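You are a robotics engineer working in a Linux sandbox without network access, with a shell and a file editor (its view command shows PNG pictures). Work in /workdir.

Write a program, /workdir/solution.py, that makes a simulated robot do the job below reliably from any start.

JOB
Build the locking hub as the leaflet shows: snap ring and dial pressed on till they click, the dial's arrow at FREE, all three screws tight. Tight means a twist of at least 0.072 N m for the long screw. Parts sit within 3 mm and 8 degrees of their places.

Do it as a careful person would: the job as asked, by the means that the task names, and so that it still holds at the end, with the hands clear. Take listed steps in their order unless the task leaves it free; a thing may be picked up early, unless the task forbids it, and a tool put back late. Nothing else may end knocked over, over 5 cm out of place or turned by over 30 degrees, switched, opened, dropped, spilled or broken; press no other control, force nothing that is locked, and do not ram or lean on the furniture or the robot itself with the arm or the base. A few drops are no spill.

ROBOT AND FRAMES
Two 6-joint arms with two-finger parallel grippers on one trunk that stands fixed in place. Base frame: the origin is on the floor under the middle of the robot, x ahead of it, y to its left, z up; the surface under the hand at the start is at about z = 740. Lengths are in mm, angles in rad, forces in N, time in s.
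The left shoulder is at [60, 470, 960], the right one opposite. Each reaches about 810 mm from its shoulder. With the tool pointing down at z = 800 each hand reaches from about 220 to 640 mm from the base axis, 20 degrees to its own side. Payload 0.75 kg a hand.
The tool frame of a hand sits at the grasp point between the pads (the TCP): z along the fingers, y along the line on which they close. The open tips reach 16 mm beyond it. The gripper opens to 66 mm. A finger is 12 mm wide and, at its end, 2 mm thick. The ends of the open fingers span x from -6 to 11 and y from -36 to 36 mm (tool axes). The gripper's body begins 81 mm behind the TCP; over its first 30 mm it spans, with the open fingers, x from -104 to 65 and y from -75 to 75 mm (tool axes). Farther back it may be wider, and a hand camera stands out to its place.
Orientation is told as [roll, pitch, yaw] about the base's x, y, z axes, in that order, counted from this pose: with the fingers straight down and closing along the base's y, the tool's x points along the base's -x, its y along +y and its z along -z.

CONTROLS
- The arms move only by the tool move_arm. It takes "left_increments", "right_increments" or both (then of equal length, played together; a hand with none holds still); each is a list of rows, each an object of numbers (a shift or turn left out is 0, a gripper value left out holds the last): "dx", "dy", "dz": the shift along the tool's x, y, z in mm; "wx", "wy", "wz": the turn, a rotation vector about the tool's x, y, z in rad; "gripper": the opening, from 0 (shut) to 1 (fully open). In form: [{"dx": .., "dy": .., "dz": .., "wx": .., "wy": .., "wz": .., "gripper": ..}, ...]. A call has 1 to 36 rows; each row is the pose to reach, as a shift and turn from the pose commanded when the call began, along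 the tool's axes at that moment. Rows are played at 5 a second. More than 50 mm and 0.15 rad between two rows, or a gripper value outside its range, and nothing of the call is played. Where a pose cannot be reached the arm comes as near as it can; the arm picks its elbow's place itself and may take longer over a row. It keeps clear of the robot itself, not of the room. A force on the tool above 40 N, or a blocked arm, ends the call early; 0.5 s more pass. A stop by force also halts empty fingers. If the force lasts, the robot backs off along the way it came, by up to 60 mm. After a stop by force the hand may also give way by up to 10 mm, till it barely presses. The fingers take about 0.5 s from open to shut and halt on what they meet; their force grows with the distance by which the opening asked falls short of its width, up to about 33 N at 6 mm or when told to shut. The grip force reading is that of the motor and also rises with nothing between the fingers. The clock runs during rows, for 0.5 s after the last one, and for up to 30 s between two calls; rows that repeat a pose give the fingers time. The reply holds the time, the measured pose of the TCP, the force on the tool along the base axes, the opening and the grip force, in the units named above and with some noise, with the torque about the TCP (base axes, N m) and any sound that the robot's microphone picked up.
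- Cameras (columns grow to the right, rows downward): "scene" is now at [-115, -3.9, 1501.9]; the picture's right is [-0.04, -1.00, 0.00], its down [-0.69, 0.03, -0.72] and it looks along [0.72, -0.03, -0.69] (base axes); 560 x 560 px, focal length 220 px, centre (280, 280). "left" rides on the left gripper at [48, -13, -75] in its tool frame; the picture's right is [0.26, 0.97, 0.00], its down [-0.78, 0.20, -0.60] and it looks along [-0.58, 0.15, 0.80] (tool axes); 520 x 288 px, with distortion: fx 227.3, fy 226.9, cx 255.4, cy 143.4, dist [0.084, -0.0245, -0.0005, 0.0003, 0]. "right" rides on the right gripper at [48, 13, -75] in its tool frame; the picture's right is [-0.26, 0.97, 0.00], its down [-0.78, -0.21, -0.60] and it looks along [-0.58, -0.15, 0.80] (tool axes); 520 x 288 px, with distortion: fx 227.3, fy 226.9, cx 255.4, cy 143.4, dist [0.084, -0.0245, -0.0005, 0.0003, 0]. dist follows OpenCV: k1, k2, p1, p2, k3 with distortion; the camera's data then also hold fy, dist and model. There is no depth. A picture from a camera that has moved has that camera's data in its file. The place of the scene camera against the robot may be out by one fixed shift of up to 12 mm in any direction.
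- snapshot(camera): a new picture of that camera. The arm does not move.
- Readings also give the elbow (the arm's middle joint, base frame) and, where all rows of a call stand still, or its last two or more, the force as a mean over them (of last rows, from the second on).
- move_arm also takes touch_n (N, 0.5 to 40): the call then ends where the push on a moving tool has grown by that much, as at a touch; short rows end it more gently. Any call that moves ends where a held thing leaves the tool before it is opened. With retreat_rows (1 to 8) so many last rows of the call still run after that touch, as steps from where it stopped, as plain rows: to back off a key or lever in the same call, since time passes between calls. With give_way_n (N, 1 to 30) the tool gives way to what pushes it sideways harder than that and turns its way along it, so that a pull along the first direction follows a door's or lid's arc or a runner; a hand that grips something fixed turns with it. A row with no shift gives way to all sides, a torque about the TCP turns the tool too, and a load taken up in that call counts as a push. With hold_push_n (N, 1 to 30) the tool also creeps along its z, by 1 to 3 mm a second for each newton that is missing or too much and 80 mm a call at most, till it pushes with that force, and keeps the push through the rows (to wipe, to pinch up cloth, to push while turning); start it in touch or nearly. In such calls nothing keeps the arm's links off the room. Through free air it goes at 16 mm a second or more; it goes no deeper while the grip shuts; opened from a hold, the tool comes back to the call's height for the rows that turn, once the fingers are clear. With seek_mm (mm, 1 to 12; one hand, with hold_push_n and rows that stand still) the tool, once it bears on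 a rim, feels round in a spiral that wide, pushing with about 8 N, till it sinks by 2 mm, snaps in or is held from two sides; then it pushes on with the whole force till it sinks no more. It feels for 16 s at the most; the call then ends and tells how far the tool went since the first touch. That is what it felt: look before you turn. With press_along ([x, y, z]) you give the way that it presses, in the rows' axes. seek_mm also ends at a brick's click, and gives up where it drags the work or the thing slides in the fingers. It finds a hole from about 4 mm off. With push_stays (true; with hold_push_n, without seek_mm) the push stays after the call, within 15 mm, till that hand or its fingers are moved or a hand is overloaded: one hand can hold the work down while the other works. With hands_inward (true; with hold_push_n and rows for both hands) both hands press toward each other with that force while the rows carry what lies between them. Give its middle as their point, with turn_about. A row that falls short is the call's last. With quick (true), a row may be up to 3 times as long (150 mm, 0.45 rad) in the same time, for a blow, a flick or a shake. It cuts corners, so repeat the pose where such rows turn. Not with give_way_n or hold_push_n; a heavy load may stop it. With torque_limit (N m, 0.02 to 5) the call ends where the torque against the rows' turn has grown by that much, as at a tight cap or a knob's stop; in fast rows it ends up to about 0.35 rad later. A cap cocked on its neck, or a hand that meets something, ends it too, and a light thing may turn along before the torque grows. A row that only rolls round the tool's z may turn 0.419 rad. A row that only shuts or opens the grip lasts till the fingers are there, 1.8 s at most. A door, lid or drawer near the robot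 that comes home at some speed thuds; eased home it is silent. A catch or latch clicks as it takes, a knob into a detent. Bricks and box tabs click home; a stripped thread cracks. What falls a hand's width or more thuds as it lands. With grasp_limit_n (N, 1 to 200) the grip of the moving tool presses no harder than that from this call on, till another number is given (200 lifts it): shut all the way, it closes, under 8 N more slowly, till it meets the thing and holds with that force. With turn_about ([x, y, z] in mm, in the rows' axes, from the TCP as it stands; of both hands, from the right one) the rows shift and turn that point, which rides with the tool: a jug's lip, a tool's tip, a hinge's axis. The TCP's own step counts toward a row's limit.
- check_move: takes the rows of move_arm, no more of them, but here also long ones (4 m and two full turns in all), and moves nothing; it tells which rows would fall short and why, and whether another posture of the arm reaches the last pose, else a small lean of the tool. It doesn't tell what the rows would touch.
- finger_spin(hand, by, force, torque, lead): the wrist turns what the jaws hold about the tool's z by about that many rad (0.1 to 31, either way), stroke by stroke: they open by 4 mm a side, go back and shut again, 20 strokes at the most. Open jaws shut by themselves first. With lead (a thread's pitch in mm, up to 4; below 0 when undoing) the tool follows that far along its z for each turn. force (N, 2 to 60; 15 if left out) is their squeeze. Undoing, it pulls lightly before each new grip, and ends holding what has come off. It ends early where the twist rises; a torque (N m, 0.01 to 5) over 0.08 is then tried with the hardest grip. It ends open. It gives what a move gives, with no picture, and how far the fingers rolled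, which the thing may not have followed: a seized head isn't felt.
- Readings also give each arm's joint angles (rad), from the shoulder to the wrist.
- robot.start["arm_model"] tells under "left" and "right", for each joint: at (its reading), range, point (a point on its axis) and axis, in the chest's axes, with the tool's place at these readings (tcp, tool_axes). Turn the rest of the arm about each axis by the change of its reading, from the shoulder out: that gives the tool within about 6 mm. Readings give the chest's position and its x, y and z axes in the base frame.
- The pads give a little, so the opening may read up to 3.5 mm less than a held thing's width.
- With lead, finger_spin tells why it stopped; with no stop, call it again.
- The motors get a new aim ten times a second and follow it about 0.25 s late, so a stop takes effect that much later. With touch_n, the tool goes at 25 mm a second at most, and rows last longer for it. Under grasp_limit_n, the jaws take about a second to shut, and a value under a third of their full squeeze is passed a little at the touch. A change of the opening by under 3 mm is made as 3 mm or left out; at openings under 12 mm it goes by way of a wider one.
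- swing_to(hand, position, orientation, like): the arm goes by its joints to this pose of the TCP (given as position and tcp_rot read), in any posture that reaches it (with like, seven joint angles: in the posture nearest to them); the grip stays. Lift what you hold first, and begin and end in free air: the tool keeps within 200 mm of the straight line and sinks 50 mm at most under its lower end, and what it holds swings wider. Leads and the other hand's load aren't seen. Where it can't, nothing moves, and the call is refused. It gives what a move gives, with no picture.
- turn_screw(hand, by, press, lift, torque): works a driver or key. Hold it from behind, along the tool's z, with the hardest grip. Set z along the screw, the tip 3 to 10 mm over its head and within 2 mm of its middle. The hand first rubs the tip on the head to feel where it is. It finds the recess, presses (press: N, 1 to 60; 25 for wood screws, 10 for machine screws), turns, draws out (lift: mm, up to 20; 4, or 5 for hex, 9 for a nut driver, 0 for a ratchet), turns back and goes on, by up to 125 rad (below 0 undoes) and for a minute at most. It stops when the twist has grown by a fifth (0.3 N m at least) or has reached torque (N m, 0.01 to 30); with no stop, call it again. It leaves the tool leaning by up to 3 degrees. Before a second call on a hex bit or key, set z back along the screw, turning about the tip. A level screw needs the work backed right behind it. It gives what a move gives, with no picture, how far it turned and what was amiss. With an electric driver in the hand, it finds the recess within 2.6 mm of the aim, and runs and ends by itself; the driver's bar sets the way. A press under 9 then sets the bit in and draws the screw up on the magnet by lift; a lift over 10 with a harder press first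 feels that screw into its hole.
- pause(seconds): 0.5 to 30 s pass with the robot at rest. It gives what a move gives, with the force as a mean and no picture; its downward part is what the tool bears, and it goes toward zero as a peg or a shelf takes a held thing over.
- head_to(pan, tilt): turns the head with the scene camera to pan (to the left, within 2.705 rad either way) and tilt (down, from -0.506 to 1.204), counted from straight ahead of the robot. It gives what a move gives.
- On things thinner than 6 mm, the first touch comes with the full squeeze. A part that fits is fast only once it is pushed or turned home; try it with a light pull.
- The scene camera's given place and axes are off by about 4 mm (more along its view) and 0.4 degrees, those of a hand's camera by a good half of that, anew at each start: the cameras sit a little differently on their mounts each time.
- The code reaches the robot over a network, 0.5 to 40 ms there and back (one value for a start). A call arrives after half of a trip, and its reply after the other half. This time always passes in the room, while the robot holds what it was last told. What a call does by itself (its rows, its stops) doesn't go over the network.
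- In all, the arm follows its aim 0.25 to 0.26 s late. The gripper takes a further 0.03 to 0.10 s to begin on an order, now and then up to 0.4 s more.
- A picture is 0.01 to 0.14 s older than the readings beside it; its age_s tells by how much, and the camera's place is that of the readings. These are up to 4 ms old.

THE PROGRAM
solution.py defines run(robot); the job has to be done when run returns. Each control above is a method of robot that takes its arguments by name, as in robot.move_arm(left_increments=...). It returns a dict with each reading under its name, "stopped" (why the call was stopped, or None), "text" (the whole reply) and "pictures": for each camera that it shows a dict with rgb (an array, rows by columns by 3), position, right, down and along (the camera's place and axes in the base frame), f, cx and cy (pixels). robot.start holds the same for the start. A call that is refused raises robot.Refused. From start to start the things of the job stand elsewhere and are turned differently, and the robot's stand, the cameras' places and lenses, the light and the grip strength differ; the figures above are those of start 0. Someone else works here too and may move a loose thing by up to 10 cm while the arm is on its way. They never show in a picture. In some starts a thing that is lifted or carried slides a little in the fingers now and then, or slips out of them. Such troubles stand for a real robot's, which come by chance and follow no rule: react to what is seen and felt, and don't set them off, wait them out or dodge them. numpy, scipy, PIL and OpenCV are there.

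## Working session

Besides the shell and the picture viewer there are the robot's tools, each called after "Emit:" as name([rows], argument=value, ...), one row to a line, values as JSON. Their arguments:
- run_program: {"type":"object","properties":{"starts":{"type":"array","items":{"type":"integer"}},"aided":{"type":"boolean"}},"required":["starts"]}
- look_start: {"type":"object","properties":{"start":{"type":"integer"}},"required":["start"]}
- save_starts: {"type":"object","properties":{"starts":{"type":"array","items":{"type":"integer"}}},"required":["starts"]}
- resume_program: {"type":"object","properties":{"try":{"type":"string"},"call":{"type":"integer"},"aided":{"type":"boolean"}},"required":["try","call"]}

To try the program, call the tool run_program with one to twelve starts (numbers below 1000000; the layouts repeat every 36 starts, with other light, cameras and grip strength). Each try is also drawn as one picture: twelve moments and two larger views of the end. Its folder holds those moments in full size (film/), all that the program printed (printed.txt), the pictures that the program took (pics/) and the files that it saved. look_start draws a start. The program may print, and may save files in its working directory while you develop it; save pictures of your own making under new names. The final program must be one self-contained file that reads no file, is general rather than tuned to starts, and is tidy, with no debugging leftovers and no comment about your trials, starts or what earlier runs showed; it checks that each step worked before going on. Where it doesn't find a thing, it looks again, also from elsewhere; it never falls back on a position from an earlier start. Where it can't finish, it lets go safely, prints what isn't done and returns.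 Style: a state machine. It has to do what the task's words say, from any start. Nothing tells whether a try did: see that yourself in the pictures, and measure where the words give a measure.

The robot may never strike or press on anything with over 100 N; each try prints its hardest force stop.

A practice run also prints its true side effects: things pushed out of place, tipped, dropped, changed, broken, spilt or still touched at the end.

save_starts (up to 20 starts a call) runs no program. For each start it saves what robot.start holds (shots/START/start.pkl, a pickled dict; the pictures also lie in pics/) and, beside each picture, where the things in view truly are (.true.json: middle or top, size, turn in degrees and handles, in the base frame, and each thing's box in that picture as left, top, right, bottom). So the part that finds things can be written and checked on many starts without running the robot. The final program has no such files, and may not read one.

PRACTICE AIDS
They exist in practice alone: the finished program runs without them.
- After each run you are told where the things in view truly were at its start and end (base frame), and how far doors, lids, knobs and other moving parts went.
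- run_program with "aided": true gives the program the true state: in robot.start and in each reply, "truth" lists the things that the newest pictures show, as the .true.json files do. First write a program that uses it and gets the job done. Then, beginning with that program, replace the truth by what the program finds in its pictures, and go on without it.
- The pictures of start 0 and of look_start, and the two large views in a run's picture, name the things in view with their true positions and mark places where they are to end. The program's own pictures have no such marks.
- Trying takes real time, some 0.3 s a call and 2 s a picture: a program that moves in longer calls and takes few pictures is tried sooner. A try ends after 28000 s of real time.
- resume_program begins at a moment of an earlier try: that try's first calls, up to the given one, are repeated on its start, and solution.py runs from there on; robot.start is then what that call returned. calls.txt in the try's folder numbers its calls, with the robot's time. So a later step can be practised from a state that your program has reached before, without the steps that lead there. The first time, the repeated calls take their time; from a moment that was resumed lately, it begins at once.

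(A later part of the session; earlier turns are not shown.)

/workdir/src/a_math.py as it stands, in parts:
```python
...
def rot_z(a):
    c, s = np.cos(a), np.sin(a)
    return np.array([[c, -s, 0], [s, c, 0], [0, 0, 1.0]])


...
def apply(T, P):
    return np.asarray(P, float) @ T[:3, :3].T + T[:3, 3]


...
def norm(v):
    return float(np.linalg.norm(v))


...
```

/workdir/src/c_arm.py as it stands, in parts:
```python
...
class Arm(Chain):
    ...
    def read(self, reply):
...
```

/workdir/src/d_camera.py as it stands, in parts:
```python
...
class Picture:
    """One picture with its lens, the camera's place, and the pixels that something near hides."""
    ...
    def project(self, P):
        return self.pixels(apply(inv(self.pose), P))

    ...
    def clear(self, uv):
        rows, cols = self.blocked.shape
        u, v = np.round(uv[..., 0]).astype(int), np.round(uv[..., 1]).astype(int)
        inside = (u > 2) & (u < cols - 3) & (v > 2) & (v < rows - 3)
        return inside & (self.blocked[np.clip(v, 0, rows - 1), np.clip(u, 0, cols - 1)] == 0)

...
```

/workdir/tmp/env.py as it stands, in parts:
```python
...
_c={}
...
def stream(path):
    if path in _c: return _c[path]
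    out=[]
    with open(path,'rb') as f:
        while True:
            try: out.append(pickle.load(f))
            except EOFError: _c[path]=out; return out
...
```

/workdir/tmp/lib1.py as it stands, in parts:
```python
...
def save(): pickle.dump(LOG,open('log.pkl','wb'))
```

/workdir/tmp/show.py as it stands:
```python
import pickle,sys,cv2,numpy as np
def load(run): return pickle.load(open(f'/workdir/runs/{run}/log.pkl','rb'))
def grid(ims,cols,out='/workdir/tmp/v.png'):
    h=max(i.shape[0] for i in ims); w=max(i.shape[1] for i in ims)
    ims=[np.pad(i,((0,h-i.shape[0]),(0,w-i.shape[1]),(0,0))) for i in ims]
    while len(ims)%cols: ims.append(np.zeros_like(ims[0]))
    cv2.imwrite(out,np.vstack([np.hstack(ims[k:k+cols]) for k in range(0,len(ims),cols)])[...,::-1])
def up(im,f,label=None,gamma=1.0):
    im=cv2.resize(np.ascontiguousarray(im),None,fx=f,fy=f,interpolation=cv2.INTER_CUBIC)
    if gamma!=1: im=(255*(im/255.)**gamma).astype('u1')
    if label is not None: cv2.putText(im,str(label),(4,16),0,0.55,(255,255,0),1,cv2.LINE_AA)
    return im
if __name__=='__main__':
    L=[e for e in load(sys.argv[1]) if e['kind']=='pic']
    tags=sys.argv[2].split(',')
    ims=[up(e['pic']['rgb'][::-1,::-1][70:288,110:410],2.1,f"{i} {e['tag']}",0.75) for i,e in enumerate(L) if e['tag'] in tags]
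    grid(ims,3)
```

Emit:
run_program(starts=[108,109,110,111,112,113,114,115,116,117,118,119])

```text
start 108: the program ran to its end; ended at 313 s after 207 calls; force stops 0; side effects: none; picture: runs/056_start108/film.png
truly, at the start (base frame, mm): dowel pin middle [466.0, 19.0, 753.0], turned -149.0 degrees; dowel pin middle [429.0, 261.0, 765.0], turned 70.0 degrees; bronze thrust washer middle [386.0, 173.0, 766.0], turned -90.0 degrees; drive gear middle [331.0, 19.0, 750.0], turned -38.0 degrees; return spring middle [363.0, 305.0, 753.0], turned -169.0 degrees; hub body middle [412.0, -253.0, 757.0], turned -100.0 degrees; clutch ring middle [359.0, -393.0, 747.0], turned 104.0 degrees; nylon cam middle [481.0, -543.0, 753.0], turned -22.0 degrees; hub cover middle [598.0, -135.0, 750.0], turned -37.0 degrees; snap ring middle [381.0, 103.0, 767.0], turned -90.0 degrees; long screw middle [627.0, 186.0, 784.0], turned -76.0 degrees; long screw middle [637.0, 147.0, 784.0], turned -76.0 degrees; long screw middle [647.0, 109.0, 784.0], turned -76.0 degrees; hub dial middle [506.0, -432.0, 752.0], turned -170.0 degrees; gear board middle [421.0, 163.0, 753.0], turned -90.0 degrees; long screw holder middle [637.0, 147.0, 766.0], turned -76.0 degrees
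truly, at the end (base frame, mm): dowel pin middle [429.0, 261.0, 765.0], turned 70.0 degrees; bronze thrust washer middle [386.0, 173.0, 766.0], turned -90.0 degrees; drive gear middle [331.0, 19.0, 750.0], turned -38.0 degrees; return spring middle [363.0, 305.0, 753.0], turned -169.0 degrees; hub body middle [412.0, -253.0, 757.0], turned -100.0 degrees; clutch ring middle [359.0, -393.0, 747.0], turned 104.0 degrees; nylon cam middle [481.0, -543.0, 753.0], turned -22.0 degrees; hub cover middle [598.0, -135.0, 750.0], turned -37.0 degrees; long screw middle [627.0, 186.0, 784.0], turned -76.0 degrees; long screw middle [637.0, 147.0, 784.0], turned -76.0 degrees; hub dial middle [506.0, -432.0, 752.0], turned -170.0 degrees; stubby screwdriver middle [605.0, -363.0, 794.0], turned -63.0 degrees; screwdriver holder middle [602.0, -360.0, 760.0], turned -56.0 degrees; gear board middle [421.0, 163.0, 753.0], turned -90.0 degrees
fitted 0 troubles 0

start 109: the program ran to its end; ended at 306 s after 204 calls; force stops 0; side effects: none; picture: runs/056_start109/film.png
truly, at the start (base frame, mm): dowel pin middle [433.0, 255.0, 744.0], turned -178.0 degrees; dowel pin middle [436.0, 504.0, 753.0], turned 111.0 degrees; bronze thrust washer middle [320.0, 378.0, 766.0], turned -89.0 degrees; drive gear middle [278.0, 482.0, 756.0], turned 124.0 degrees; return spring middle [487.0, 460.0, 753.0], turned 73.0 degrees; hub body middle [346.0, 5.0, 757.0], turned -169.0 degrees; clutch ring middle [303.0, -130.0, 747.0], turned 70.0 degrees; nylon cam middle [373.0, -269.0, 753.0], turned 86.0 degrees; hub cover middle [500.0, -16.0, 750.0], turned 90.0 degrees; snap ring middle [316.0, 308.0, 767.0], turned -89.0 degrees; long screw middle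 [542.0, 254.0, 784.0], turned -94.0 degrees; hub dial middle [577.0, -116.0, 752.0], turned 77.0 degrees; gear board middle [355.0, 368.0, 753.0], turned -89.0 degrees; long screw holder middle [538.0, 214.0, 766.0], turned -94.0 degrees
truly, at the end (base frame, mm): dowel pin middle [433.0, 255.0, 744.0], turned -178.0 degrees; bronze thrust washer middle [320.0, 378.0, 766.0], turned -89.0 degrees; drive gear middle [278.0, 482.0, 756.0], turned 124.0 degrees; return spring middle [487.0, 460.0, 753.0], turned 73.0 degrees; hub body middle [346.0, 5.0, 757.0], turned -169.0 degrees; clutch ring middle [303.0, -130.0, 747.0], turned 70.0 degrees; nylon cam middle [373.0, -269.0, 753.0], turned 86.0 degrees; hub cover middle [500.0, -16.0, 750.0], turned 90.0 degrees; snap ring middle [316.0, 308.0, 767.0], turned -89.0 degrees; long screw middle [542.0, 254.0, 784.0], turned -94.0 degrees; long screw middle [538.0, 214.0, 784.0], turned -94.0 degrees; long screw middle [535.0, 174.0, 784.0], turned -94.0 degrees; hub dial middle [577.0, -116.0, 752.0], turned 77.0 degrees; gear board middle [355.0, 368.0, 753.0], turned -89.0 degrees; long screw holder middle [538.0, 214.0, 766.0], turned -94.0 degrees; stubby screwdriver middle [658.0, -155.0, 794.0], turned -109.0 degrees
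fitted 0 troubles 0

start 110: the program ran to its end; ended at 300 s after 205 calls; force stops 0; side effects: none; picture: runs/056_start110/film.png
truly, at the start (base frame, mm): dowel pin middle [393.0, 91.0, 761.0], turned 17.0 degrees; dowel pin middle [602.0, 339.0, 753.0], turned 128.0 degrees; bronze thrust washer middle [304.0, 326.0, 766.0], turned -90.0 degrees; drive gear middle [332.0, 462.0, 750.0], turned 33.0 degrees; return spring middle [310.0, 24.0, 753.0], turned -15.0 degrees; hub body middle [314.0, 142.0, 757.0], turned 170.0 degrees; clutch ring middle [381.0, -191.0, 747.0], turned -105.0 degrees; nylon cam middle [369.0, -295.0, 753.0], turned -64.0 degrees; hub cover middle [560.0, 71.0, 750.0], turned 133.0 degrees; snap ring middle [299.0, 256.0, 767.0], turned -90.0 degrees; hub dial middle [487.0, -211.0, 752.0], turned -167.0 degrees; gear board middle [339.0, 316.0, 753.0], turned -90.0 degrees; long screw holder middle [522.0, 233.0, 766.0], turned -89.0 degrees; stubby screwdriver middle [515.0, -96.0, 794.0], turned -66.0 degrees; screwdriver holder middle [512.0, -93.0, 760.0], turned -59.0 degrees
truly, at the end (base frame, mm): bronze thrust washer middle [304.0, 326.0, 766.0], turned -90.0 degrees; drive gear middle [332.0, 462.0, 750.0], turned 33.0 degrees; return spring middle [310.0, 24.0, 753.0], turned -15.0 degrees; hub body middle [314.0, 142.0, 757.0], turned 170.0 degrees; clutch ring middle [381.0, -191.0, 747.0], turned -105.0 degrees; nylon cam middle [369.0, -295.0, 753.0], turned -64.0 degrees; hub cover middle [560.0, 71.0, 750.0], turned 133.0 degrees; snap ring middle [299.0, 256.0, 767.0], turned -90.0 degrees; long screw middle [521.0, 273.0, 784.0], turned -89.0 degrees; long screw middle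 [522.0, 233.0, 784.0], turned -89.0 degrees; long screw middle [522.0, 193.0, 784.0], turned -89.0 degrees; hub dial middle [487.0, -211.0, 752.0], turned -167.0 degrees; gear board middle [339.0, 316.0, 753.0], turned -90.0 degrees; long screw holder middle [522.0, 233.0, 766.0], turned -89.0 degrees; stubby screwdriver middle [515.0, -96.0, 794.0], turned -66.0 degrees; screwdriver holder middle [512.0, -93.0, 760.0], turned -59.0 degrees
fitted 0 troubles 0

start 111: the program ran to its end; ended at 325 s after 207 calls; force stops 0; side effects: none; picture: runs/056_start111/film.png
truly, at the start (base frame, mm): dowel pin middle [574.0, 271.0, 753.0], turned 44.0 degrees; bronze thrust washer middle [405.0, 168.0, 766.0], turned -84.0 degrees; drive gear middle [452.0, 366.0, 750.0], turned -138.0 degrees; return spring middle [330.0, -8.0, 753.0], turned 2.0 degrees; hub body middle [341.0, -113.0, 757.0], turned 13.0 degrees; clutch ring middle [423.0, -403.0, 747.0], turned -84.0 degrees; nylon cam middle [466.0, -228.0, 753.0], turned -14.0 degrees; hub cover middle [589.0, -146.0, 750.0], turned -107.0 degrees; snap ring middle [407.0, 98.0, 767.0], turned -84.0 degrees; long screw middle [632.0, 231.0, 784.0], turned -84.0 degrees; long screw middle [637.0, 191.0, 784.0], turned -84.0 degrees; long screw middle [641.0, 152.0, 784.0], turned -84.0 degrees; hub dial middle [651.0, -344.0, 752.0], turned 173.0 degrees; gear board middle [441.0, 162.0, 753.0], turned -84.0 degrees; stubby screwdriver middle [598.0, -251.0, 794.0], turned -99.0 degrees; screwdriver holder middle [597.0, -246.0, 760.0], turned -93.0 degrees
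truly, at the end (base frame, mm): dowel pin middle [574.0, 271.0, 753.0], turned 44.0 degrees; bronze thrust washer middle [405.0, 168.0, 766.0], turned -84.0 degrees; drive gear middle [452.0, 366.0, 750.0], turned -138.0 degrees; return spring middle [330.0, -8.0, 753.0], turned 2.0 degrees; hub body middle [341.0, -113.0, 757.0], turned 13.0 degrees; clutch ring middle [423.0, -403.0, 747.0], turned -84.0 degrees; nylon cam middle [466.0, -228.0, 753.0], turned -14.0 degrees; hub cover middle [589.0, -146.0, 750.0], turned -107.0 degrees; long screw middle [632.0, 231.0, 784.0], turned -84.0 degrees; long screw middle [637.0, 191.0, 784.0], turned -84.0 degrees; hub dial middle [651.0, -344.0, 752.0], turned 173.0 degrees; stubby screwdriver middle [598.0, -251.0, 794.0], turned -99.0 degrees; screwdriver holder middle [597.0, -246.0, 760.0], turned -93.0 degrees; gear board middle [441.0, 162.0, 753.0], turned -84.0 degrees
fitted 0 troubles 0

start 112: the program ran to its end; ended at 321 s after 204 calls; force stops 0; side effects: none; picture: runs/056_start112/film.png
truly, at the start (base frame, mm): dowel pin middle [522.0, 220.0, 753.0], turned -13.0 degrees; bronze thrust washer middle [407.0, 183.0, 766.0], turned -90.0 degrees; drive gear middle [316.0, 332.0, 750.0], turned 74.0 degrees; return spring middle [387.0, -7.0, 753.0], turned -116.0 degrees; hub body middle [608.0, -170.0, 757.0], turned 66.0 degrees; clutch ring middle [358.0, -200.0, 747.0], turned 105.0 degrees; nylon cam middle [443.0, -437.0, 753.0], turned 44.0 degrees; hub cover middle [623.0, 7.0, 750.0], turned -13.0 degrees; snap ring middle [401.0, 113.0, 767.0], turned -90.0 degrees; long screw middle [608.0, 235.0, 784.0], turned -86.0 degrees; long screw middle [611.0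, 195.0, 784.0], turned -86.0 degrees; long screw middle [614.0, 155.0, 784.0], turned -86.0 degrees; hub dial middle [480.0, -160.0, 752.0], turned 131.0 degrees; gear board middle [442.0, 173.0, 753.0], turned -90.0 degrees; stubby screwdriver middle [556.0, -339.0, 794.0], turned -59.0 degrees; long screw holder middle [611.0, 195.0, 766.0], turned -86.0 degrees
truly, at the end (base frame, mm): dowel pin middle [286.0, 100.0, 753.0], turned -134.0 degrees; dowel pin middle [522.0, 220.0, 753.0], turned -13.0 degrees; bronze thrust washer middle [407.0, 183.0, 766.0], turned -90.0 degrees; drive gear middle [316.0, 332.0, 750.0], turned 74.0 degrees; return spring middle [387.0, -7.0, 753.0], turned -116.0 degrees; hub body middle [608.0, -170.0, 757.0], turned 66.0 degrees; clutch ring middle [358.0, -200.0, 747.0], turned 105.0 degrees; nylon cam middle [443.0, -437.0, 753.0], turned 44.0 degrees; hub cover middle [623.0, 7.0, 750.0], turned -13.0 degrees; snap ring middle [401.0, 113.0, 767.0], turned -90.0 degrees; long screw middle [608.0, 235.0, 784.0], turned -86.0 degrees; long screw middle [611.0, 195.0, 784.0], turned -86.0 degrees; long screw middle [614.0, 155.0, 784.0], turned -86.0 degrees; hub dial middle [480.0, -160.0, 752.0], turned 131.0 degrees; stubby screwdriver middle [556.0, -339.0, 794.0], turned -59.0 degrees; screwdriver holder middle [552.0, -336.0, 760.0], turned -53.0 degrees
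fitted 0 troubles 0

start 113: the program ran to its end; ended at 329 s after 211 calls; force stops 0; side effects: none; picture: runs/056_start113/film.png
truly, at the start (base frame, mm): dowel pin middle [387.0, 155.0, 765.0], turned 27.0 degrees; dowel pin middle [299.0, 250.0, 744.0], turned 54.0 degrees; bronze thrust washer middle [389.0, 285.0, 766.0], turned -126.0 degrees; drive gear middle [387.0, -8.0, 750.0], turned 160.0 degrees; return spring middle [338.0, 67.0, 753.0], turned 167.0 degrees; hub body middle [404.0, -150.0, 757.0], turned 47.0 degrees; clutch ring middle [441.0, -341.0, 747.0], turned 169.0 degrees; nylon cam middle [471.0, -481.0, 753.0], turned -26.0 degrees; hub cover middle [621.0, -44.0, 750.0], turned -118.0 degrees; snap ring middle [344.0, 231.0, 767.0], turned -126.0 degrees; long screw middle [634.0, 207.0, 784.0], turned -97.0 degrees; long screw middle [629.0, 167.0, 784.0], turned -97.0 degrees; long screw middle [624.0, 127.0, 784.0], turned -97.0 degrees; hub dial middle [525.0, -211.0, 752.0], turned -157.0 degrees; stubby screwdriver middle [616.0, -228.0, 794.0], turned -111.0 degrees; screwdriver holder middle [616.0, -224.0, 760.0], turned -104.0 degrees
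truly, at the end (base frame, mm): bronze thrust washer middle [389.0, 285.0, 766.0], turned -126.0 degrees; drive gear middle [387.0, -8.0, 750.0], turned 160.0 degrees; return spring middle [338.0, 67.0, 753.0], turned 167.0 degrees; hub body middle [404.0, -150.0, 757.0], turned 47.0 degrees; clutch ring middle [441.0, -341.0, 747.0], turned 169.0 degrees; nylon cam middle [471.0, -481.0, 753.0], turned -26.0 degrees; hub cover middle [621.0, -44.0, 750.0], turned -118.0 degrees; snap ring middle [344.0, 231.0, 767.0], turned -126.0 degrees; long screw middle [634.0, 207.0, 784.0], turned -97.0 degrees; long screw middle [629.0, 167.0, 784.0], turned -97.0 degrees; long screw middle [624.0, 127.0, 784.0], turned -97.0 degrees; hub dial middle [525.0, -211.0, 752.0], turned -157.0 degrees; gear board middle [412.0, 257.0, 753.0], turned -126.0 degrees; stubby screwdriver middle [616.0, -228.0, 794.0], turned -111.0 degrees; screwdriver holder middle [616.0, -224.0, 760.0], turned -104.0 degrees
fitted 0 troubles 0

start 114: the program ran to its end; ended at 314 s after 208 calls; force stops 0; side effects: none; picture: runs/056_start114/film.png
truly, at the start (base frame, mm): dowel pin middle [571.0, 341.0, 753.0], turned 38.0 degrees; dowel pin middle [428.0, 141.0, 753.0], turned 19.0 degrees; bronze thrust washer middle [412.0, 257.0, 766.0], turned -77.0 degrees; drive gear middle [389.0, 34.0, 750.0], turned -21.0 degrees; return spring middle [470.0, 33.0, 758.0], turned 87.0 degrees; hub body middle [467.0, -82.0, 757.0], turned -79.0 degrees; clutch ring middle [405.0, -249.0, 747.0], turned 48.0 degrees; nylon cam middle [513.0, -414.0, 753.0], turned -52.0 degrees; hub cover middle [609.0, -81.0, 750.0], turned -101.0 degrees; snap ring middle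 [423.0, 187.0, 767.0], turned -77.0 degrees; long screw middle [614.0, 274.0, 784.0], turned -101.0 degrees; long screw middle [606.0, 235.0, 784.0], turned -101.0 degrees; long screw middle [598.0, 196.0, 784.0], turned -101.0 degrees; hub dial middle [589.0, -191.0, 752.0], turned -97.0 degrees; gear board middle [448.0, 255.0, 753.0], turned -77.0 degrees; long screw holder middle [606.0, 235.0, 766.0], turned -101.0 degrees
truly, at the end (base frame, mm): dowel pin middle [571.0, 341.0, 753.0], turned 38.0 degrees; dowel pin middle [428.0, 141.0, 753.0], turned 19.0 degrees; bronze thrust washer middle [412.0, 257.0, 766.0], turned -77.0 degrees; drive gear middle [389.0, 34.0, 750.0], turned -21.0 degrees; return spring middle [470.0, 33.0, 758.0], turned 87.0 degrees; hub body middle [467.0, -82.0, 757.0], turned -79.0 degrees; clutch ring middle [405.0, -249.0, 747.0], turned 48.0 degrees; nylon cam middle [513.0, -414.0, 753.0], turned -52.0 degrees; hub cover middle [609.0, -81.0, 750.0], turned -101.0 degrees; snap ring middle [423.0, 187.0, 767.0], turned -77.0 degrees; long screw middle [606.0, 235.0, 784.0], turned -101.0 degrees; long screw middle [598.0, 196.0, 784.0], turned -101.0 degrees; hub dial middle [589.0, -191.0, 752.0], turned -97.0 degrees; stubby screwdriver middle [600.0, -280.0, 794.0], turned -57.0 degrees; gear board middle [448.0, 255.0, 753.0], turned -77.0 degrees; screwdriver holder middle [596.0, -277.0, 760.0], turned -50.0 degrees
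fitted 0 troubles 0

start 115: the program ran to its end; ended at 311 s after 206 calls; force stops 0; side effects: none; picture: runs/056_start115/film.png
truly, at the start (base frame, mm): dowel pin middle [319.0, 434.0, 753.0], turned 81.0 degrees; bronze thrust washer middle [419.0, 347.0, 766.0], turned -90.0 degrees; drive gear middle [392.0, 88.0, 750.0], turned -166.0 degrees; return spring middle [407.0, 167.0, 753.0], turned 106.0 degrees; hub body middle [366.0, 3.0, 757.0], turned 5.0 degrees; clutch ring middle [403.0, -115.0, 747.0], turned 7.0 degrees; nylon cam middle [458.0, -269.0, 753.0], turned 125.0 degrees; hub cover middle [553.0, -2.0, 750.0], turned 40.0 degrees; snap ring middle [415.0, 276.0, 767.0], turned -90.0 degrees; long screw middle [618.0, 342.0, 784.0], turned -108.0 degrees; long screw middle [605.0, 304.0, 784.0], turned -108.0 degrees; long screw middle [593.0, 266.0, 784.0], turned -108.0 degrees; hub dial middle [542.0, -125.0, 752.0], turned -115.0 degrees; gear board middle [454.0, 337.0, 753.0], turned -90.0 degrees; stubby screwdriver middle [647.0, -157.0, 794.0], turned -78.0 degrees; long screw holder middle [605.0, 304.0, 766.0], turned -108.0 degrees
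truly, at the end (base frame, mm): bronze thrust washer middle [419.0, 347.0, 766.0], turned -90.0 degrees; drive gear middle [392.0, 88.0, 750.0], turned -166.0 degrees; return spring middle [407.0, 167.0, 753.0], turned 106.0 degrees; hub body middle [366.0, 3.0, 757.0], turned 5.0 degrees; clutch ring middle [403.0, -115.0, 747.0], turned 7.0 degrees; nylon cam middle [458.0, -269.0, 753.0], turned 125.0 degrees; hub cover middle [553.0, -2.0, 750.0], turned 40.0 degrees; snap ring middle [415.0, 276.0, 767.0], turned -90.0 degrees; long screw middle [618.0, 342.0, 784.0], turned -108.0 degrees; long screw middle [605.0, 304.0, 784.0], turned -108.0 degrees; long screw middle [593.0, 266.0, 784.0], turned -108.0 degrees; hub dial middle [542.0, -125.0, 752.0], turned -115.0 degrees; gear board middle [454.0, 337.0, 753.0], turned -90.0 degrees; stubby screwdriver middle [647.0, -157.0, 794.0], turned -78.0 degrees; long screw holder middle [605.0, 304.0, 766.0], turned -108.0 degrees; screwdriver holder middle [644.0, -154.0, 760.0], turned -72.0 degrees
fitted 0 troubles 0

start 116: the program ran to its end; ended at 321 s after 207 calls; force stops 0; side effects: none; picture: runs/056_start116/film.png
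truly, at the start (base frame, mm): bronze thrust washer middle [334.0, 277.0, 766.0], turned -90.0 degrees; drive gear middle [517.0, 61.0, 755.0], turned -114.0 degrees; return spring middle [317.0, 7.0, 753.0], turned 43.0 degrees; hub body middle [405.0, -356.0, 757.0], turned 6.0 degrees; clutch ring middle [314.0, -126.0, 747.0], turned 176.0 degrees; nylon cam middle [530.0, -24.0, 753.0], turned -77.0 degrees; hub cover middle [422.0, -93.0, 750.0], turned 10.0 degrees; snap ring middle [328.0, 207.0, 767.0], turned -90.0 degrees; long screw middle [557.0, 282.0, 784.0], turned -109.0 degrees; long screw middle [544.0, 244.0, 784.0], turned -109.0 degrees; long screw middle [531.0, 206.0, 784.0], turned -109.0 degrees; hub dial middle [385.0, -251.0, 752.0], turned -118.0 degrees; gear board middle [369.0, 267.0, 753.0], turned -90.0 degrees; stubby screwdriver middle [585.0, -175.0, 794.0], turned -93.0 degrees; long screw holder middle [544.0, 244.0, 766.0], turned -109.0 degrees; screwdriver holder middle [583.0, -171.0, 760.0], turned -87.0 degrees
truly, at the end (base frame, mm): dowel pin middle [511.0, 138.0, 753.0], turned 159.0 degrees; bronze thrust washer middle [334.0, 277.0, 766.0], turned -90.0 degrees; drive gear middle [517.0, 61.0, 755.0], turned -114.0 degrees; return spring middle [317.0, 7.0, 753.0], turned 43.0 degrees; hub body middle [405.0, -356.0, 757.0], turned 6.0 degrees; clutch ring middle [314.0, -126.0, 747.0], turned 176.0 degrees; nylon cam middle [530.0, -24.0, 753.0], turned -77.0 degrees; hub cover middle [422.0, -93.0, 750.0], turned 10.0 degrees; snap ring middle [328.0, 207.0, 767.0], turned -90.0 degrees; long screw middle [557.0, 282.0, 784.0], turned -109.0 degrees; long screw middle [544.0, 244.0, 784.0], turned -109.0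 degrees; long screw middle [531.0, 206.0, 784.0], turned -109.0 degrees; hub dial middle [385.0, -251.0, 752.0], turned -118.0 degrees; gear board middle [369.0, 267.0, 753.0], turned -90.0 degrees; stubby screwdriver middle [585.0, -175.0, 794.0], turned -93.0 degrees; screwdriver holder middle [583.0, -171.0, 760.0], turned -87.0 degrees
fitted 0 troubles 0

start 117: the program ran to its end; ended at 307 s after 204 calls; force stops 0; side effects: none; picture: runs/056_start117/film.png
truly, at the start (base frame, mm): dowel pin middle [529.0, 403.0, 753.0], turned 177.0 degrees; dowel pin middle [682.0, 215.0, 753.0], turned 69.0 degrees; bronze thrust washer middle [436.0, 285.0, 766.0], turned -92.0 degrees; drive gear middle [412.0, 28.0, 750.0], turned -52.0 degrees; return spring middle [472.0, 133.0, 753.0], turned 32.0 degrees; hub body middle [451.0, -184.0, 757.0], turned -75.0 degrees; clutch ring middle [405.0, -306.0, 747.0], turned 58.0 degrees; nylon cam middle [590.0, -383.0, 753.0], turned 74.0 degrees; hub cover middle [661.0, -126.0, 750.0], turned 86.0 degrees; snap ring middle [429.0, 216.0, 767.0], turned -92.0 degrees; long screw middle [597.0, 320.0, 784.0], turned -85.0 degrees; long screw middle [601.0, 280.0, 784.0], turned -85.0 degrees; long screw middle [604.0, 240.0, 784.0], turned -85.0 degrees; hub dial middle [519.0, -293.0, 752.0], turned -135.0 degrees; gear board middle [470.0, 274.0, 753.0], turned -92.0 degrees; stubby screwdriver middle [639.0, -283.0, 794.0], turned -83.0 degrees
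truly, at the end (base frame, mm): dowel pin middle [682.0, 215.0, 753.0], turned 69.0 degrees; bronze thrust washer middle [436.0, 285.0, 766.0], turned -92.0 degrees; drive gear middle [412.0, 28.0, 750.0], turned -52.0 degrees; return spring middle [472.0, 133.0, 753.0], turned 32.0 degrees; hub body middle [451.0, -184.0, 757.0], turned -75.0 degrees; clutch ring middle [405.0, -306.0, 747.0], turned 58.0 degrees; nylon cam middle [590.0, -383.0, 753.0], turned 74.0 degrees; hub cover middle [661.0, -126.0, 750.0], turned 86.0 degrees; snap ring middle [429.0, 216.0, 767.0], turned -92.0 degrees; long screw middle [597.0, 320.0, 784.0], turned -85.0 degrees; long screw middle [601.0, 280.0, 784.0], turned -85.0 degrees; long screw middle [604.0, 240.0, 784.0], turned -85.0 degrees; hub dial middle [519.0, -293.0, 752.0], turned -135.0 degrees; stubby screwdriver middle [639.0, -283.0, 794.0], turned -83.0 degrees; gear board middle [470.0, 274.0, 753.0], turned -92.0 degrees; screwdriver holder middle [637.0, -279.0, 760.0], turned -77.0 degrees
fitted 0 troubles 0

start 118: the program ran to its end; ended at 336 s after 209 calls; force stops 0; side effects: none; picture: runs/056_start118/film.png
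truly, at the start (base frame, mm): dowel pin middle [452.0, 330.0, 765.0], turned -114.0 degrees; bronze thrust washer middle [351.0, 308.0, 766.0], turned -89.0 degrees; drive gear middle [472.0, 261.0, 758.0], turned 168.0 degrees; return spring middle [415.0, 413.0, 761.0], turned 180.0 degrees; hub body middle [379.0, 2.0, 757.0], turned -21.0 degrees; clutch ring middle [350.0, -187.0, 747.0], turned -99.0 degrees; nylon cam middle [372.0, -356.0, 753.0], turned -25.0 degrees; hub cover middle [603.0, 8.0, 750.0], turned -79.0 degrees; snap ring middle [348.0, 238.0, 767.0], turned -89.0 degrees; long screw middle [617.0, 225.0, 784.0], turned -72.0 degrees; hub dial middle [538.0, -198.0, 752.0], turned -103.0 degrees; gear board middle [387.0, 299.0, 753.0], turned -89.0 degrees; long screw holder middle [617.0, 225.0, 766.0], turned -72.0 degrees; stubby screwdriver middle [555.0, -277.0, 794.0], turned -97.0 degrees; screwdriver holder middle [554.0, -273.0, 760.0], turned -90.0 degrees
truly, at the end (base frame, mm): bronze thrust washer middle [351.0, 308.0, 766.0], turned -89.0 degrees; drive gear middle [472.0, 261.0, 758.0], turned 168.0 degrees; return spring middle [415.0, 413.0, 761.0], turned 180.0 degrees; hub body middle [379.0, 2.0, 757.0], turned -21.0 degrees; clutch ring middle [350.0, -187.0, 747.0], turned -99.0 degrees; nylon cam middle [372.0, -356.0, 753.0], turned -25.0 degrees; hub cover middle [603.0, 8.0, 750.0], turned -79.0 degrees; snap ring middle [348.0, 238.0, 767.0], turned -89.0 degrees; long screw middle [605.0, 263.0, 784.0], turned -72.0 degrees; long screw middle [617.0, 225.0, 784.0], turned -72.0 degrees; long screw middle [629.0, 187.0, 784.0], turned -72.0 degrees; hub dial middle [538.0, -198.0, 752.0], turned -103.0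 degrees; gear board middle [387.0, 299.0, 753.0], turned -89.0 degrees; stubby screwdriver middle [555.0, -277.0, 794.0], turned -97.0 degrees; screwdriver holder middle [554.0, -273.0, 760.0], turned -90.0 degrees; long screw holder middle [617.0, 225.0, 766.0], turned -72.0 degrees
fitted 0 troubles 0

start 119: the program ran to its end; ended at 309 s after 203 calls; force stops 0; side effects: none; picture: runs/056_start119/film.png
truly, at the start (base frame, mm): dowel pin middle [392.0, 68.0, 753.0], turned -169.0 degrees; bronze thrust washer middle [378.0, 340.0, 766.0], turned -65.0 degrees; drive gear middle [422.0, 158.0, 754.0], turned -118.0 degrees; return spring middle [623.0, 53.0, 753.0], turned -135.0 degrees; hub body middle [396.0, -41.0, 757.0], turned 21.0 degrees; clutch ring middle [391.0, -192.0, 747.0], turned -42.0 degrees; nylon cam middle [355.0, -328.0, 753.0], turned 0.0 degrees; hub cover middle [519.0, -357.0, 750.0], turned -6.0 degrees; snap ring middle [403.0, 274.0, 767.0], turned -65.0 degrees; long screw middle [610.0, 281.0, 784.0], turned -94.0 degrees; long screw middle [607.0, 241.0, 784.0], turned -94.0 degrees; long screw middle [604.0, 201.0, 784.0], turned -94.0 degrees; hub dial middle [551.0, -72.0, 752.0], turned -125.0 degrees; gear board middle [414.0, 346.0, 753.0], turned -65.0 degrees; long screw holder middle [607.0, 241.0, 766.0], turned -94.0 degrees; stubby screwdriver middle [627.0, -194.0, 794.0], turned -83.0 degrees
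truly, at the end (base frame, mm): bronze thrust washer middle [378.0, 340.0, 766.0], turned -65.0 degrees; drive gear middle [422.0, 158.0, 754.0], turned -118.0 degrees; return spring middle [623.0, 53.0, 753.0], turned -135.0 degrees; hub body middle [396.0, -41.0, 757.0], turned 21.0 degrees; clutch ring middle [391.0, -192.0, 747.0], turned -42.0 degrees; nylon cam middle [355.0, -328.0, 753.0], turned 0.0 degrees; hub cover middle [519.0, -357.0, 750.0], turned -6.0 degrees; snap ring middle [403.0, 274.0, 767.0], turned -65.0 degrees; long screw middle [610.0, 281.0, 784.0], turned -94.0 degrees; long screw middle [607.0, 241.0, 784.0], turned -94.0 degrees; long screw middle [604.0, 201.0, 784.0], turned -94.0 degrees; hub dial middle [551.0, -72.0, 752.0], turned -125.0 degrees; gear board middle [414.0, 346.0, 753.0], turned -65.0 degrees; stubby screwdriver middle [627.0, -194.0, 794.0], turned -83.0 degrees; screwdriver holder middle [625.0, -190.0, 760.0], turned -77.0 degrees; long screw holder middle [607.0, 241.0, 766.0], turned -94.0 degrees
fitted 0 troubles 0
```

```bash
cd /workdir; grep -h "^plus\|^minus\|  moved\|DONE\|no views\|CRASH\|TROUBLE" runs/056_start10[89]/dbg.txt | cut -c1-150; grep -h "^minus" runs/056_start*/dbg.txt | cut -c1-70; grep -h "^TOP" runs/056_start1{08,09,15}/dbg.txt | cut -c1-110
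cat > tmp/h1.py <<'E'
exec(open('/workdir/tmp/env.py').read())
from PIL import Image, ImageDraw
import re
tiles=[]; data=[]
for r in sorted(glob.glob('/workdir/runs/056_start*')):
    P=stream(r+'/pics.pkl'); F=stream(r+'/fits2.pkl'); _c.clear(); n=0
    for l in open(r+'/dbg.txt'):
        m=re.match(r'TOP \d pic (\d+) score (\S+).*yaw (\S+)',l)
        if not m: continue
        i=int(m[1]); _,place,ts=[f for f in F if f[0]==i][-1]; T=ts[0][1]
        data.append((r[-3:],i,P[i]['pic'],place,T,float(m[3]),float(m[2])))
        top=apply(T,[0,0,64]); v=place[:3,3]-top; d=norm(v); ang=np.degrees(np.arccos(v[2]/d))
        p=Picture(P[i]['pic'],place)
        g=np.linspace(-6,6,110); X,Y=np.meshgrid(g,g)
        Q=top+np.stack([-Y,-X,0*X],-1)@rot_z(np.radians(float(m[3]))).T
        uv=p.project(Q).astype(np.float32)
        im=cv2.remap(P[i]['pic']['rgb'],uv[...,0],uv[...,1],cv2.INTER_CUBIC)
        im=Image.fromarray(im); ImageDraw.Draw(im).text((2,2),'%s d%d a%d %s'%(r[-3:],d,ang,m[2]),fill=(255,255,0))
        if n<6: tiles.append(np.array(im))
        n+=1
    while len(tiles)%6: tiles.append(tiles[0]*0)
pickle.dump(data,open('/workdir/tmp/tops.pkl','wb'))
Image.fromarray(np.vstack([np.hstack(tiles[k:k+12]) for k in range(0,len(tiles),12)])).save('/workdir/tmp/v.png')
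E
python3 tmp/h1.py
```

```text
plus [ 0.2  -0.3   0.    2.29  0.02  0.32 -0.03]
minus by rows [ 0.2  -0.32  0.    2.3  -0.01 -0.31  0.01] [ 0.2  -0.32  2.3  -0.02 -0.31  0.02]
  moved [ 0.2  -0.29  0.    2.3   1.19 -0.8  -0.59] [ 0.2  -0.29  2.3   1.19 -0.8  -0.59]
  moved [ 0.2  -0.31  0.    2.29 -1.2  -0.79  0.6 ] [ 0.2  -0.31  2.29 -1.2  -0.8   0.6 ]
  moved [ 0.2  -0.29  0.    2.3   0.   -0.3  -0.01] [ 0.2  -0.29  2.3   0.01 -0.3  -0.02]
plus by rows [ 0.2  -0.31  0.    2.3  -0.    0.29  0.  ] [ 0.21 -0.31  2.3  -0.01  0.29  0.01]
DONE real 712.1236462593079
plus [ 0.19 -0.3   0.    2.3   0.03  0.32 -0.03]
minus by rows [ 0.21 -0.3   0.    2.31  0.   -0.29 -0.  ] [ 0.21 -0.3   2.31  0.   -0.3  -0.  ]
  moved [ 0.2  -0.3   0.    2.3   1.2  -0.8  -0.59] [ 0.2  -0.3   2.3   1.2  -0.8  -0.59]
  moved [ 0.2  -0.3   0.    2.29 -1.21 -0.8   0.6 ] [ 0.2  -0.3   2.29 -1.21 -0.8   0.6 ]
  moved [ 0.2 -0.3  0.   2.3  0.  -0.3 -0. ] [ 0.2 -0.3  2.3 -0.  -0.3  0. ]
plus by rows [ 0.2  -0.3   0.    2.3  -0.01  0.3   0.01] [ 0.2  -0.3   2.3  -0.02  0.3   0.01]
DONE real 726.6875312328339
minus by rows [ 0.2  -0.32  0.    2.3  -0.01 -0.31  0.01] [ 0.2  -0.32
minus by rows [ 0.21 -0.3   0.    2.31  0.   -0.29 -0.  ] [ 0.21 -0.3 
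minus by rows [ 0.21 -0.32  0.    2.3   0.04 -0.29 -0.03] [ 0.21 -0.32
minus by rows [ 0.21 -0.32  0.    2.3   0.03 -0.29 -0.03] [ 0.21 -0.32
minus by rows [ 0.2  -0.32  0.    2.3   0.02 -0.29 -0.02] [ 0.2  -0.32
minus by rows [ 0.21 -0.3   0.    2.3   0.03 -0.3  -0.03] [ 0.21 -0.3 
minus by rows [ 0.19 -0.31  0.    2.3  -0.01 -0.3   0.02] [ 0.19 -0.31
minus by rows [ 0.19 -0.29  0.    2.3  -0.01 -0.3   0.01] [ 0.19 -0.3 
minus by rows [ 0.2  -0.3   0.    2.3  -0.   -0.29  0.  ] [ 0.2  -0.3 
minus by rows [ 0.19 -0.32  0.    2.3  -0.02 -0.3   0.02] [ 0.19 -0.32
minus by rows [ 0.21 -0.31  0.    2.3   0.   -0.29  0.  ] [ 0.21 -0.31
minus by rows [ 0.2  -0.31  0.    2.3  -0.01 -0.3   0.01] [ 0.2  -0.31
TOP 0 pic 49 score 0.83 d 118 a 6 heading 160 
TOP 0 pic 50 score 0.82 d 120 a 5 heading 160 
TOP 0 pic 51 score 0.82 d 123 a 5 heading 160 
TOP 1 pic 52 score 0.79 d 121 a 6 heading 140 
TOP 1 pic 53 score 0.79 d 127 a 9 heading -160 
TOP 1 pic 54 score 0.79 d 119 a 6 heading 140 
TOP 2 pic 55 score 0.77 d 119 a 8 heading 100 
TOP 2 pic 56 score 0.80 d 117 a 5 heading 180 
TOP 2 pic 57 score 0.78 d 117 a 8 heading 100 
TOP 0 pic 49 score 0.78 d 122 a 7 heading 60 
TOP 0 pic 50 score 0.75 d 121 a 7 heading 120 
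TOP 0 pic 51 score 0.79 d 121 a 5 heading 180 
TOP 1 pic 52 score 0.82 d 121 a 7 heading 60 
TOP 1 pic 53 score 0.78 d 122 a 6 heading 120 
TOP 1 pic 54 score 0.77 d 121 a 6 heading 180 
TOP 2 pic 55 score 0.77 d 122 a 7 heading 60 
TOP 2 pic 56 score 0.79 d 121 a 6 heading 120 
TOP 2 pic 57 score 0.78 d 122 a 5 heading 180 
TOP 0 pic 49 score 0.83 d 104 a 8 heading 60 
TOP 0 pic 50 score 0.79 d 138 a 7 heading 120 
TOP 0 pic 51 score 0.75 d 131 a 6 heading 180 
TOP 1 pic 52 score 0.75 d 127 a 7 heading 80 
TOP 1 pic 53 score 0.78 d 128 a 6 heading 140 
TOP 1 pic 54 score 0.76 d 127 a 6 heading -160 
TOP 2 pic 55 score 0.82 d 126 a 7 heading 80 
TOP 2 pic 56 score 0.78 d 127 a 7 heading 140 
TOP 2 pic 57 score 0.80 d 127 a 6 heading -160 Traceback (most recent call last):
  File "/workdir/tmp/h1.py", line 23, in <module>
    Image.fromarray(np.vstack([np.hstack(tiles[k:k+12]) for k in range(0,len(tiles),12)])).save('/workdir/tmp/v.png')
                    ~~~~~~~~~^^^^^^^^^^^^^^^^^^^^^^^^^^^^^^^^^^^^^^^^^^^^^^^^^^^^^^^^^^^^
    return _nx.concatenate(arrs, 0, dtype=dtype, casting=casting)
           ~~~~~~~~~~~~~~~^^^^^^^^^^^^^^^^^^^^^^^^^^^^^^^^^^^^^^^
ValueError: need at least one array to concatenate
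```

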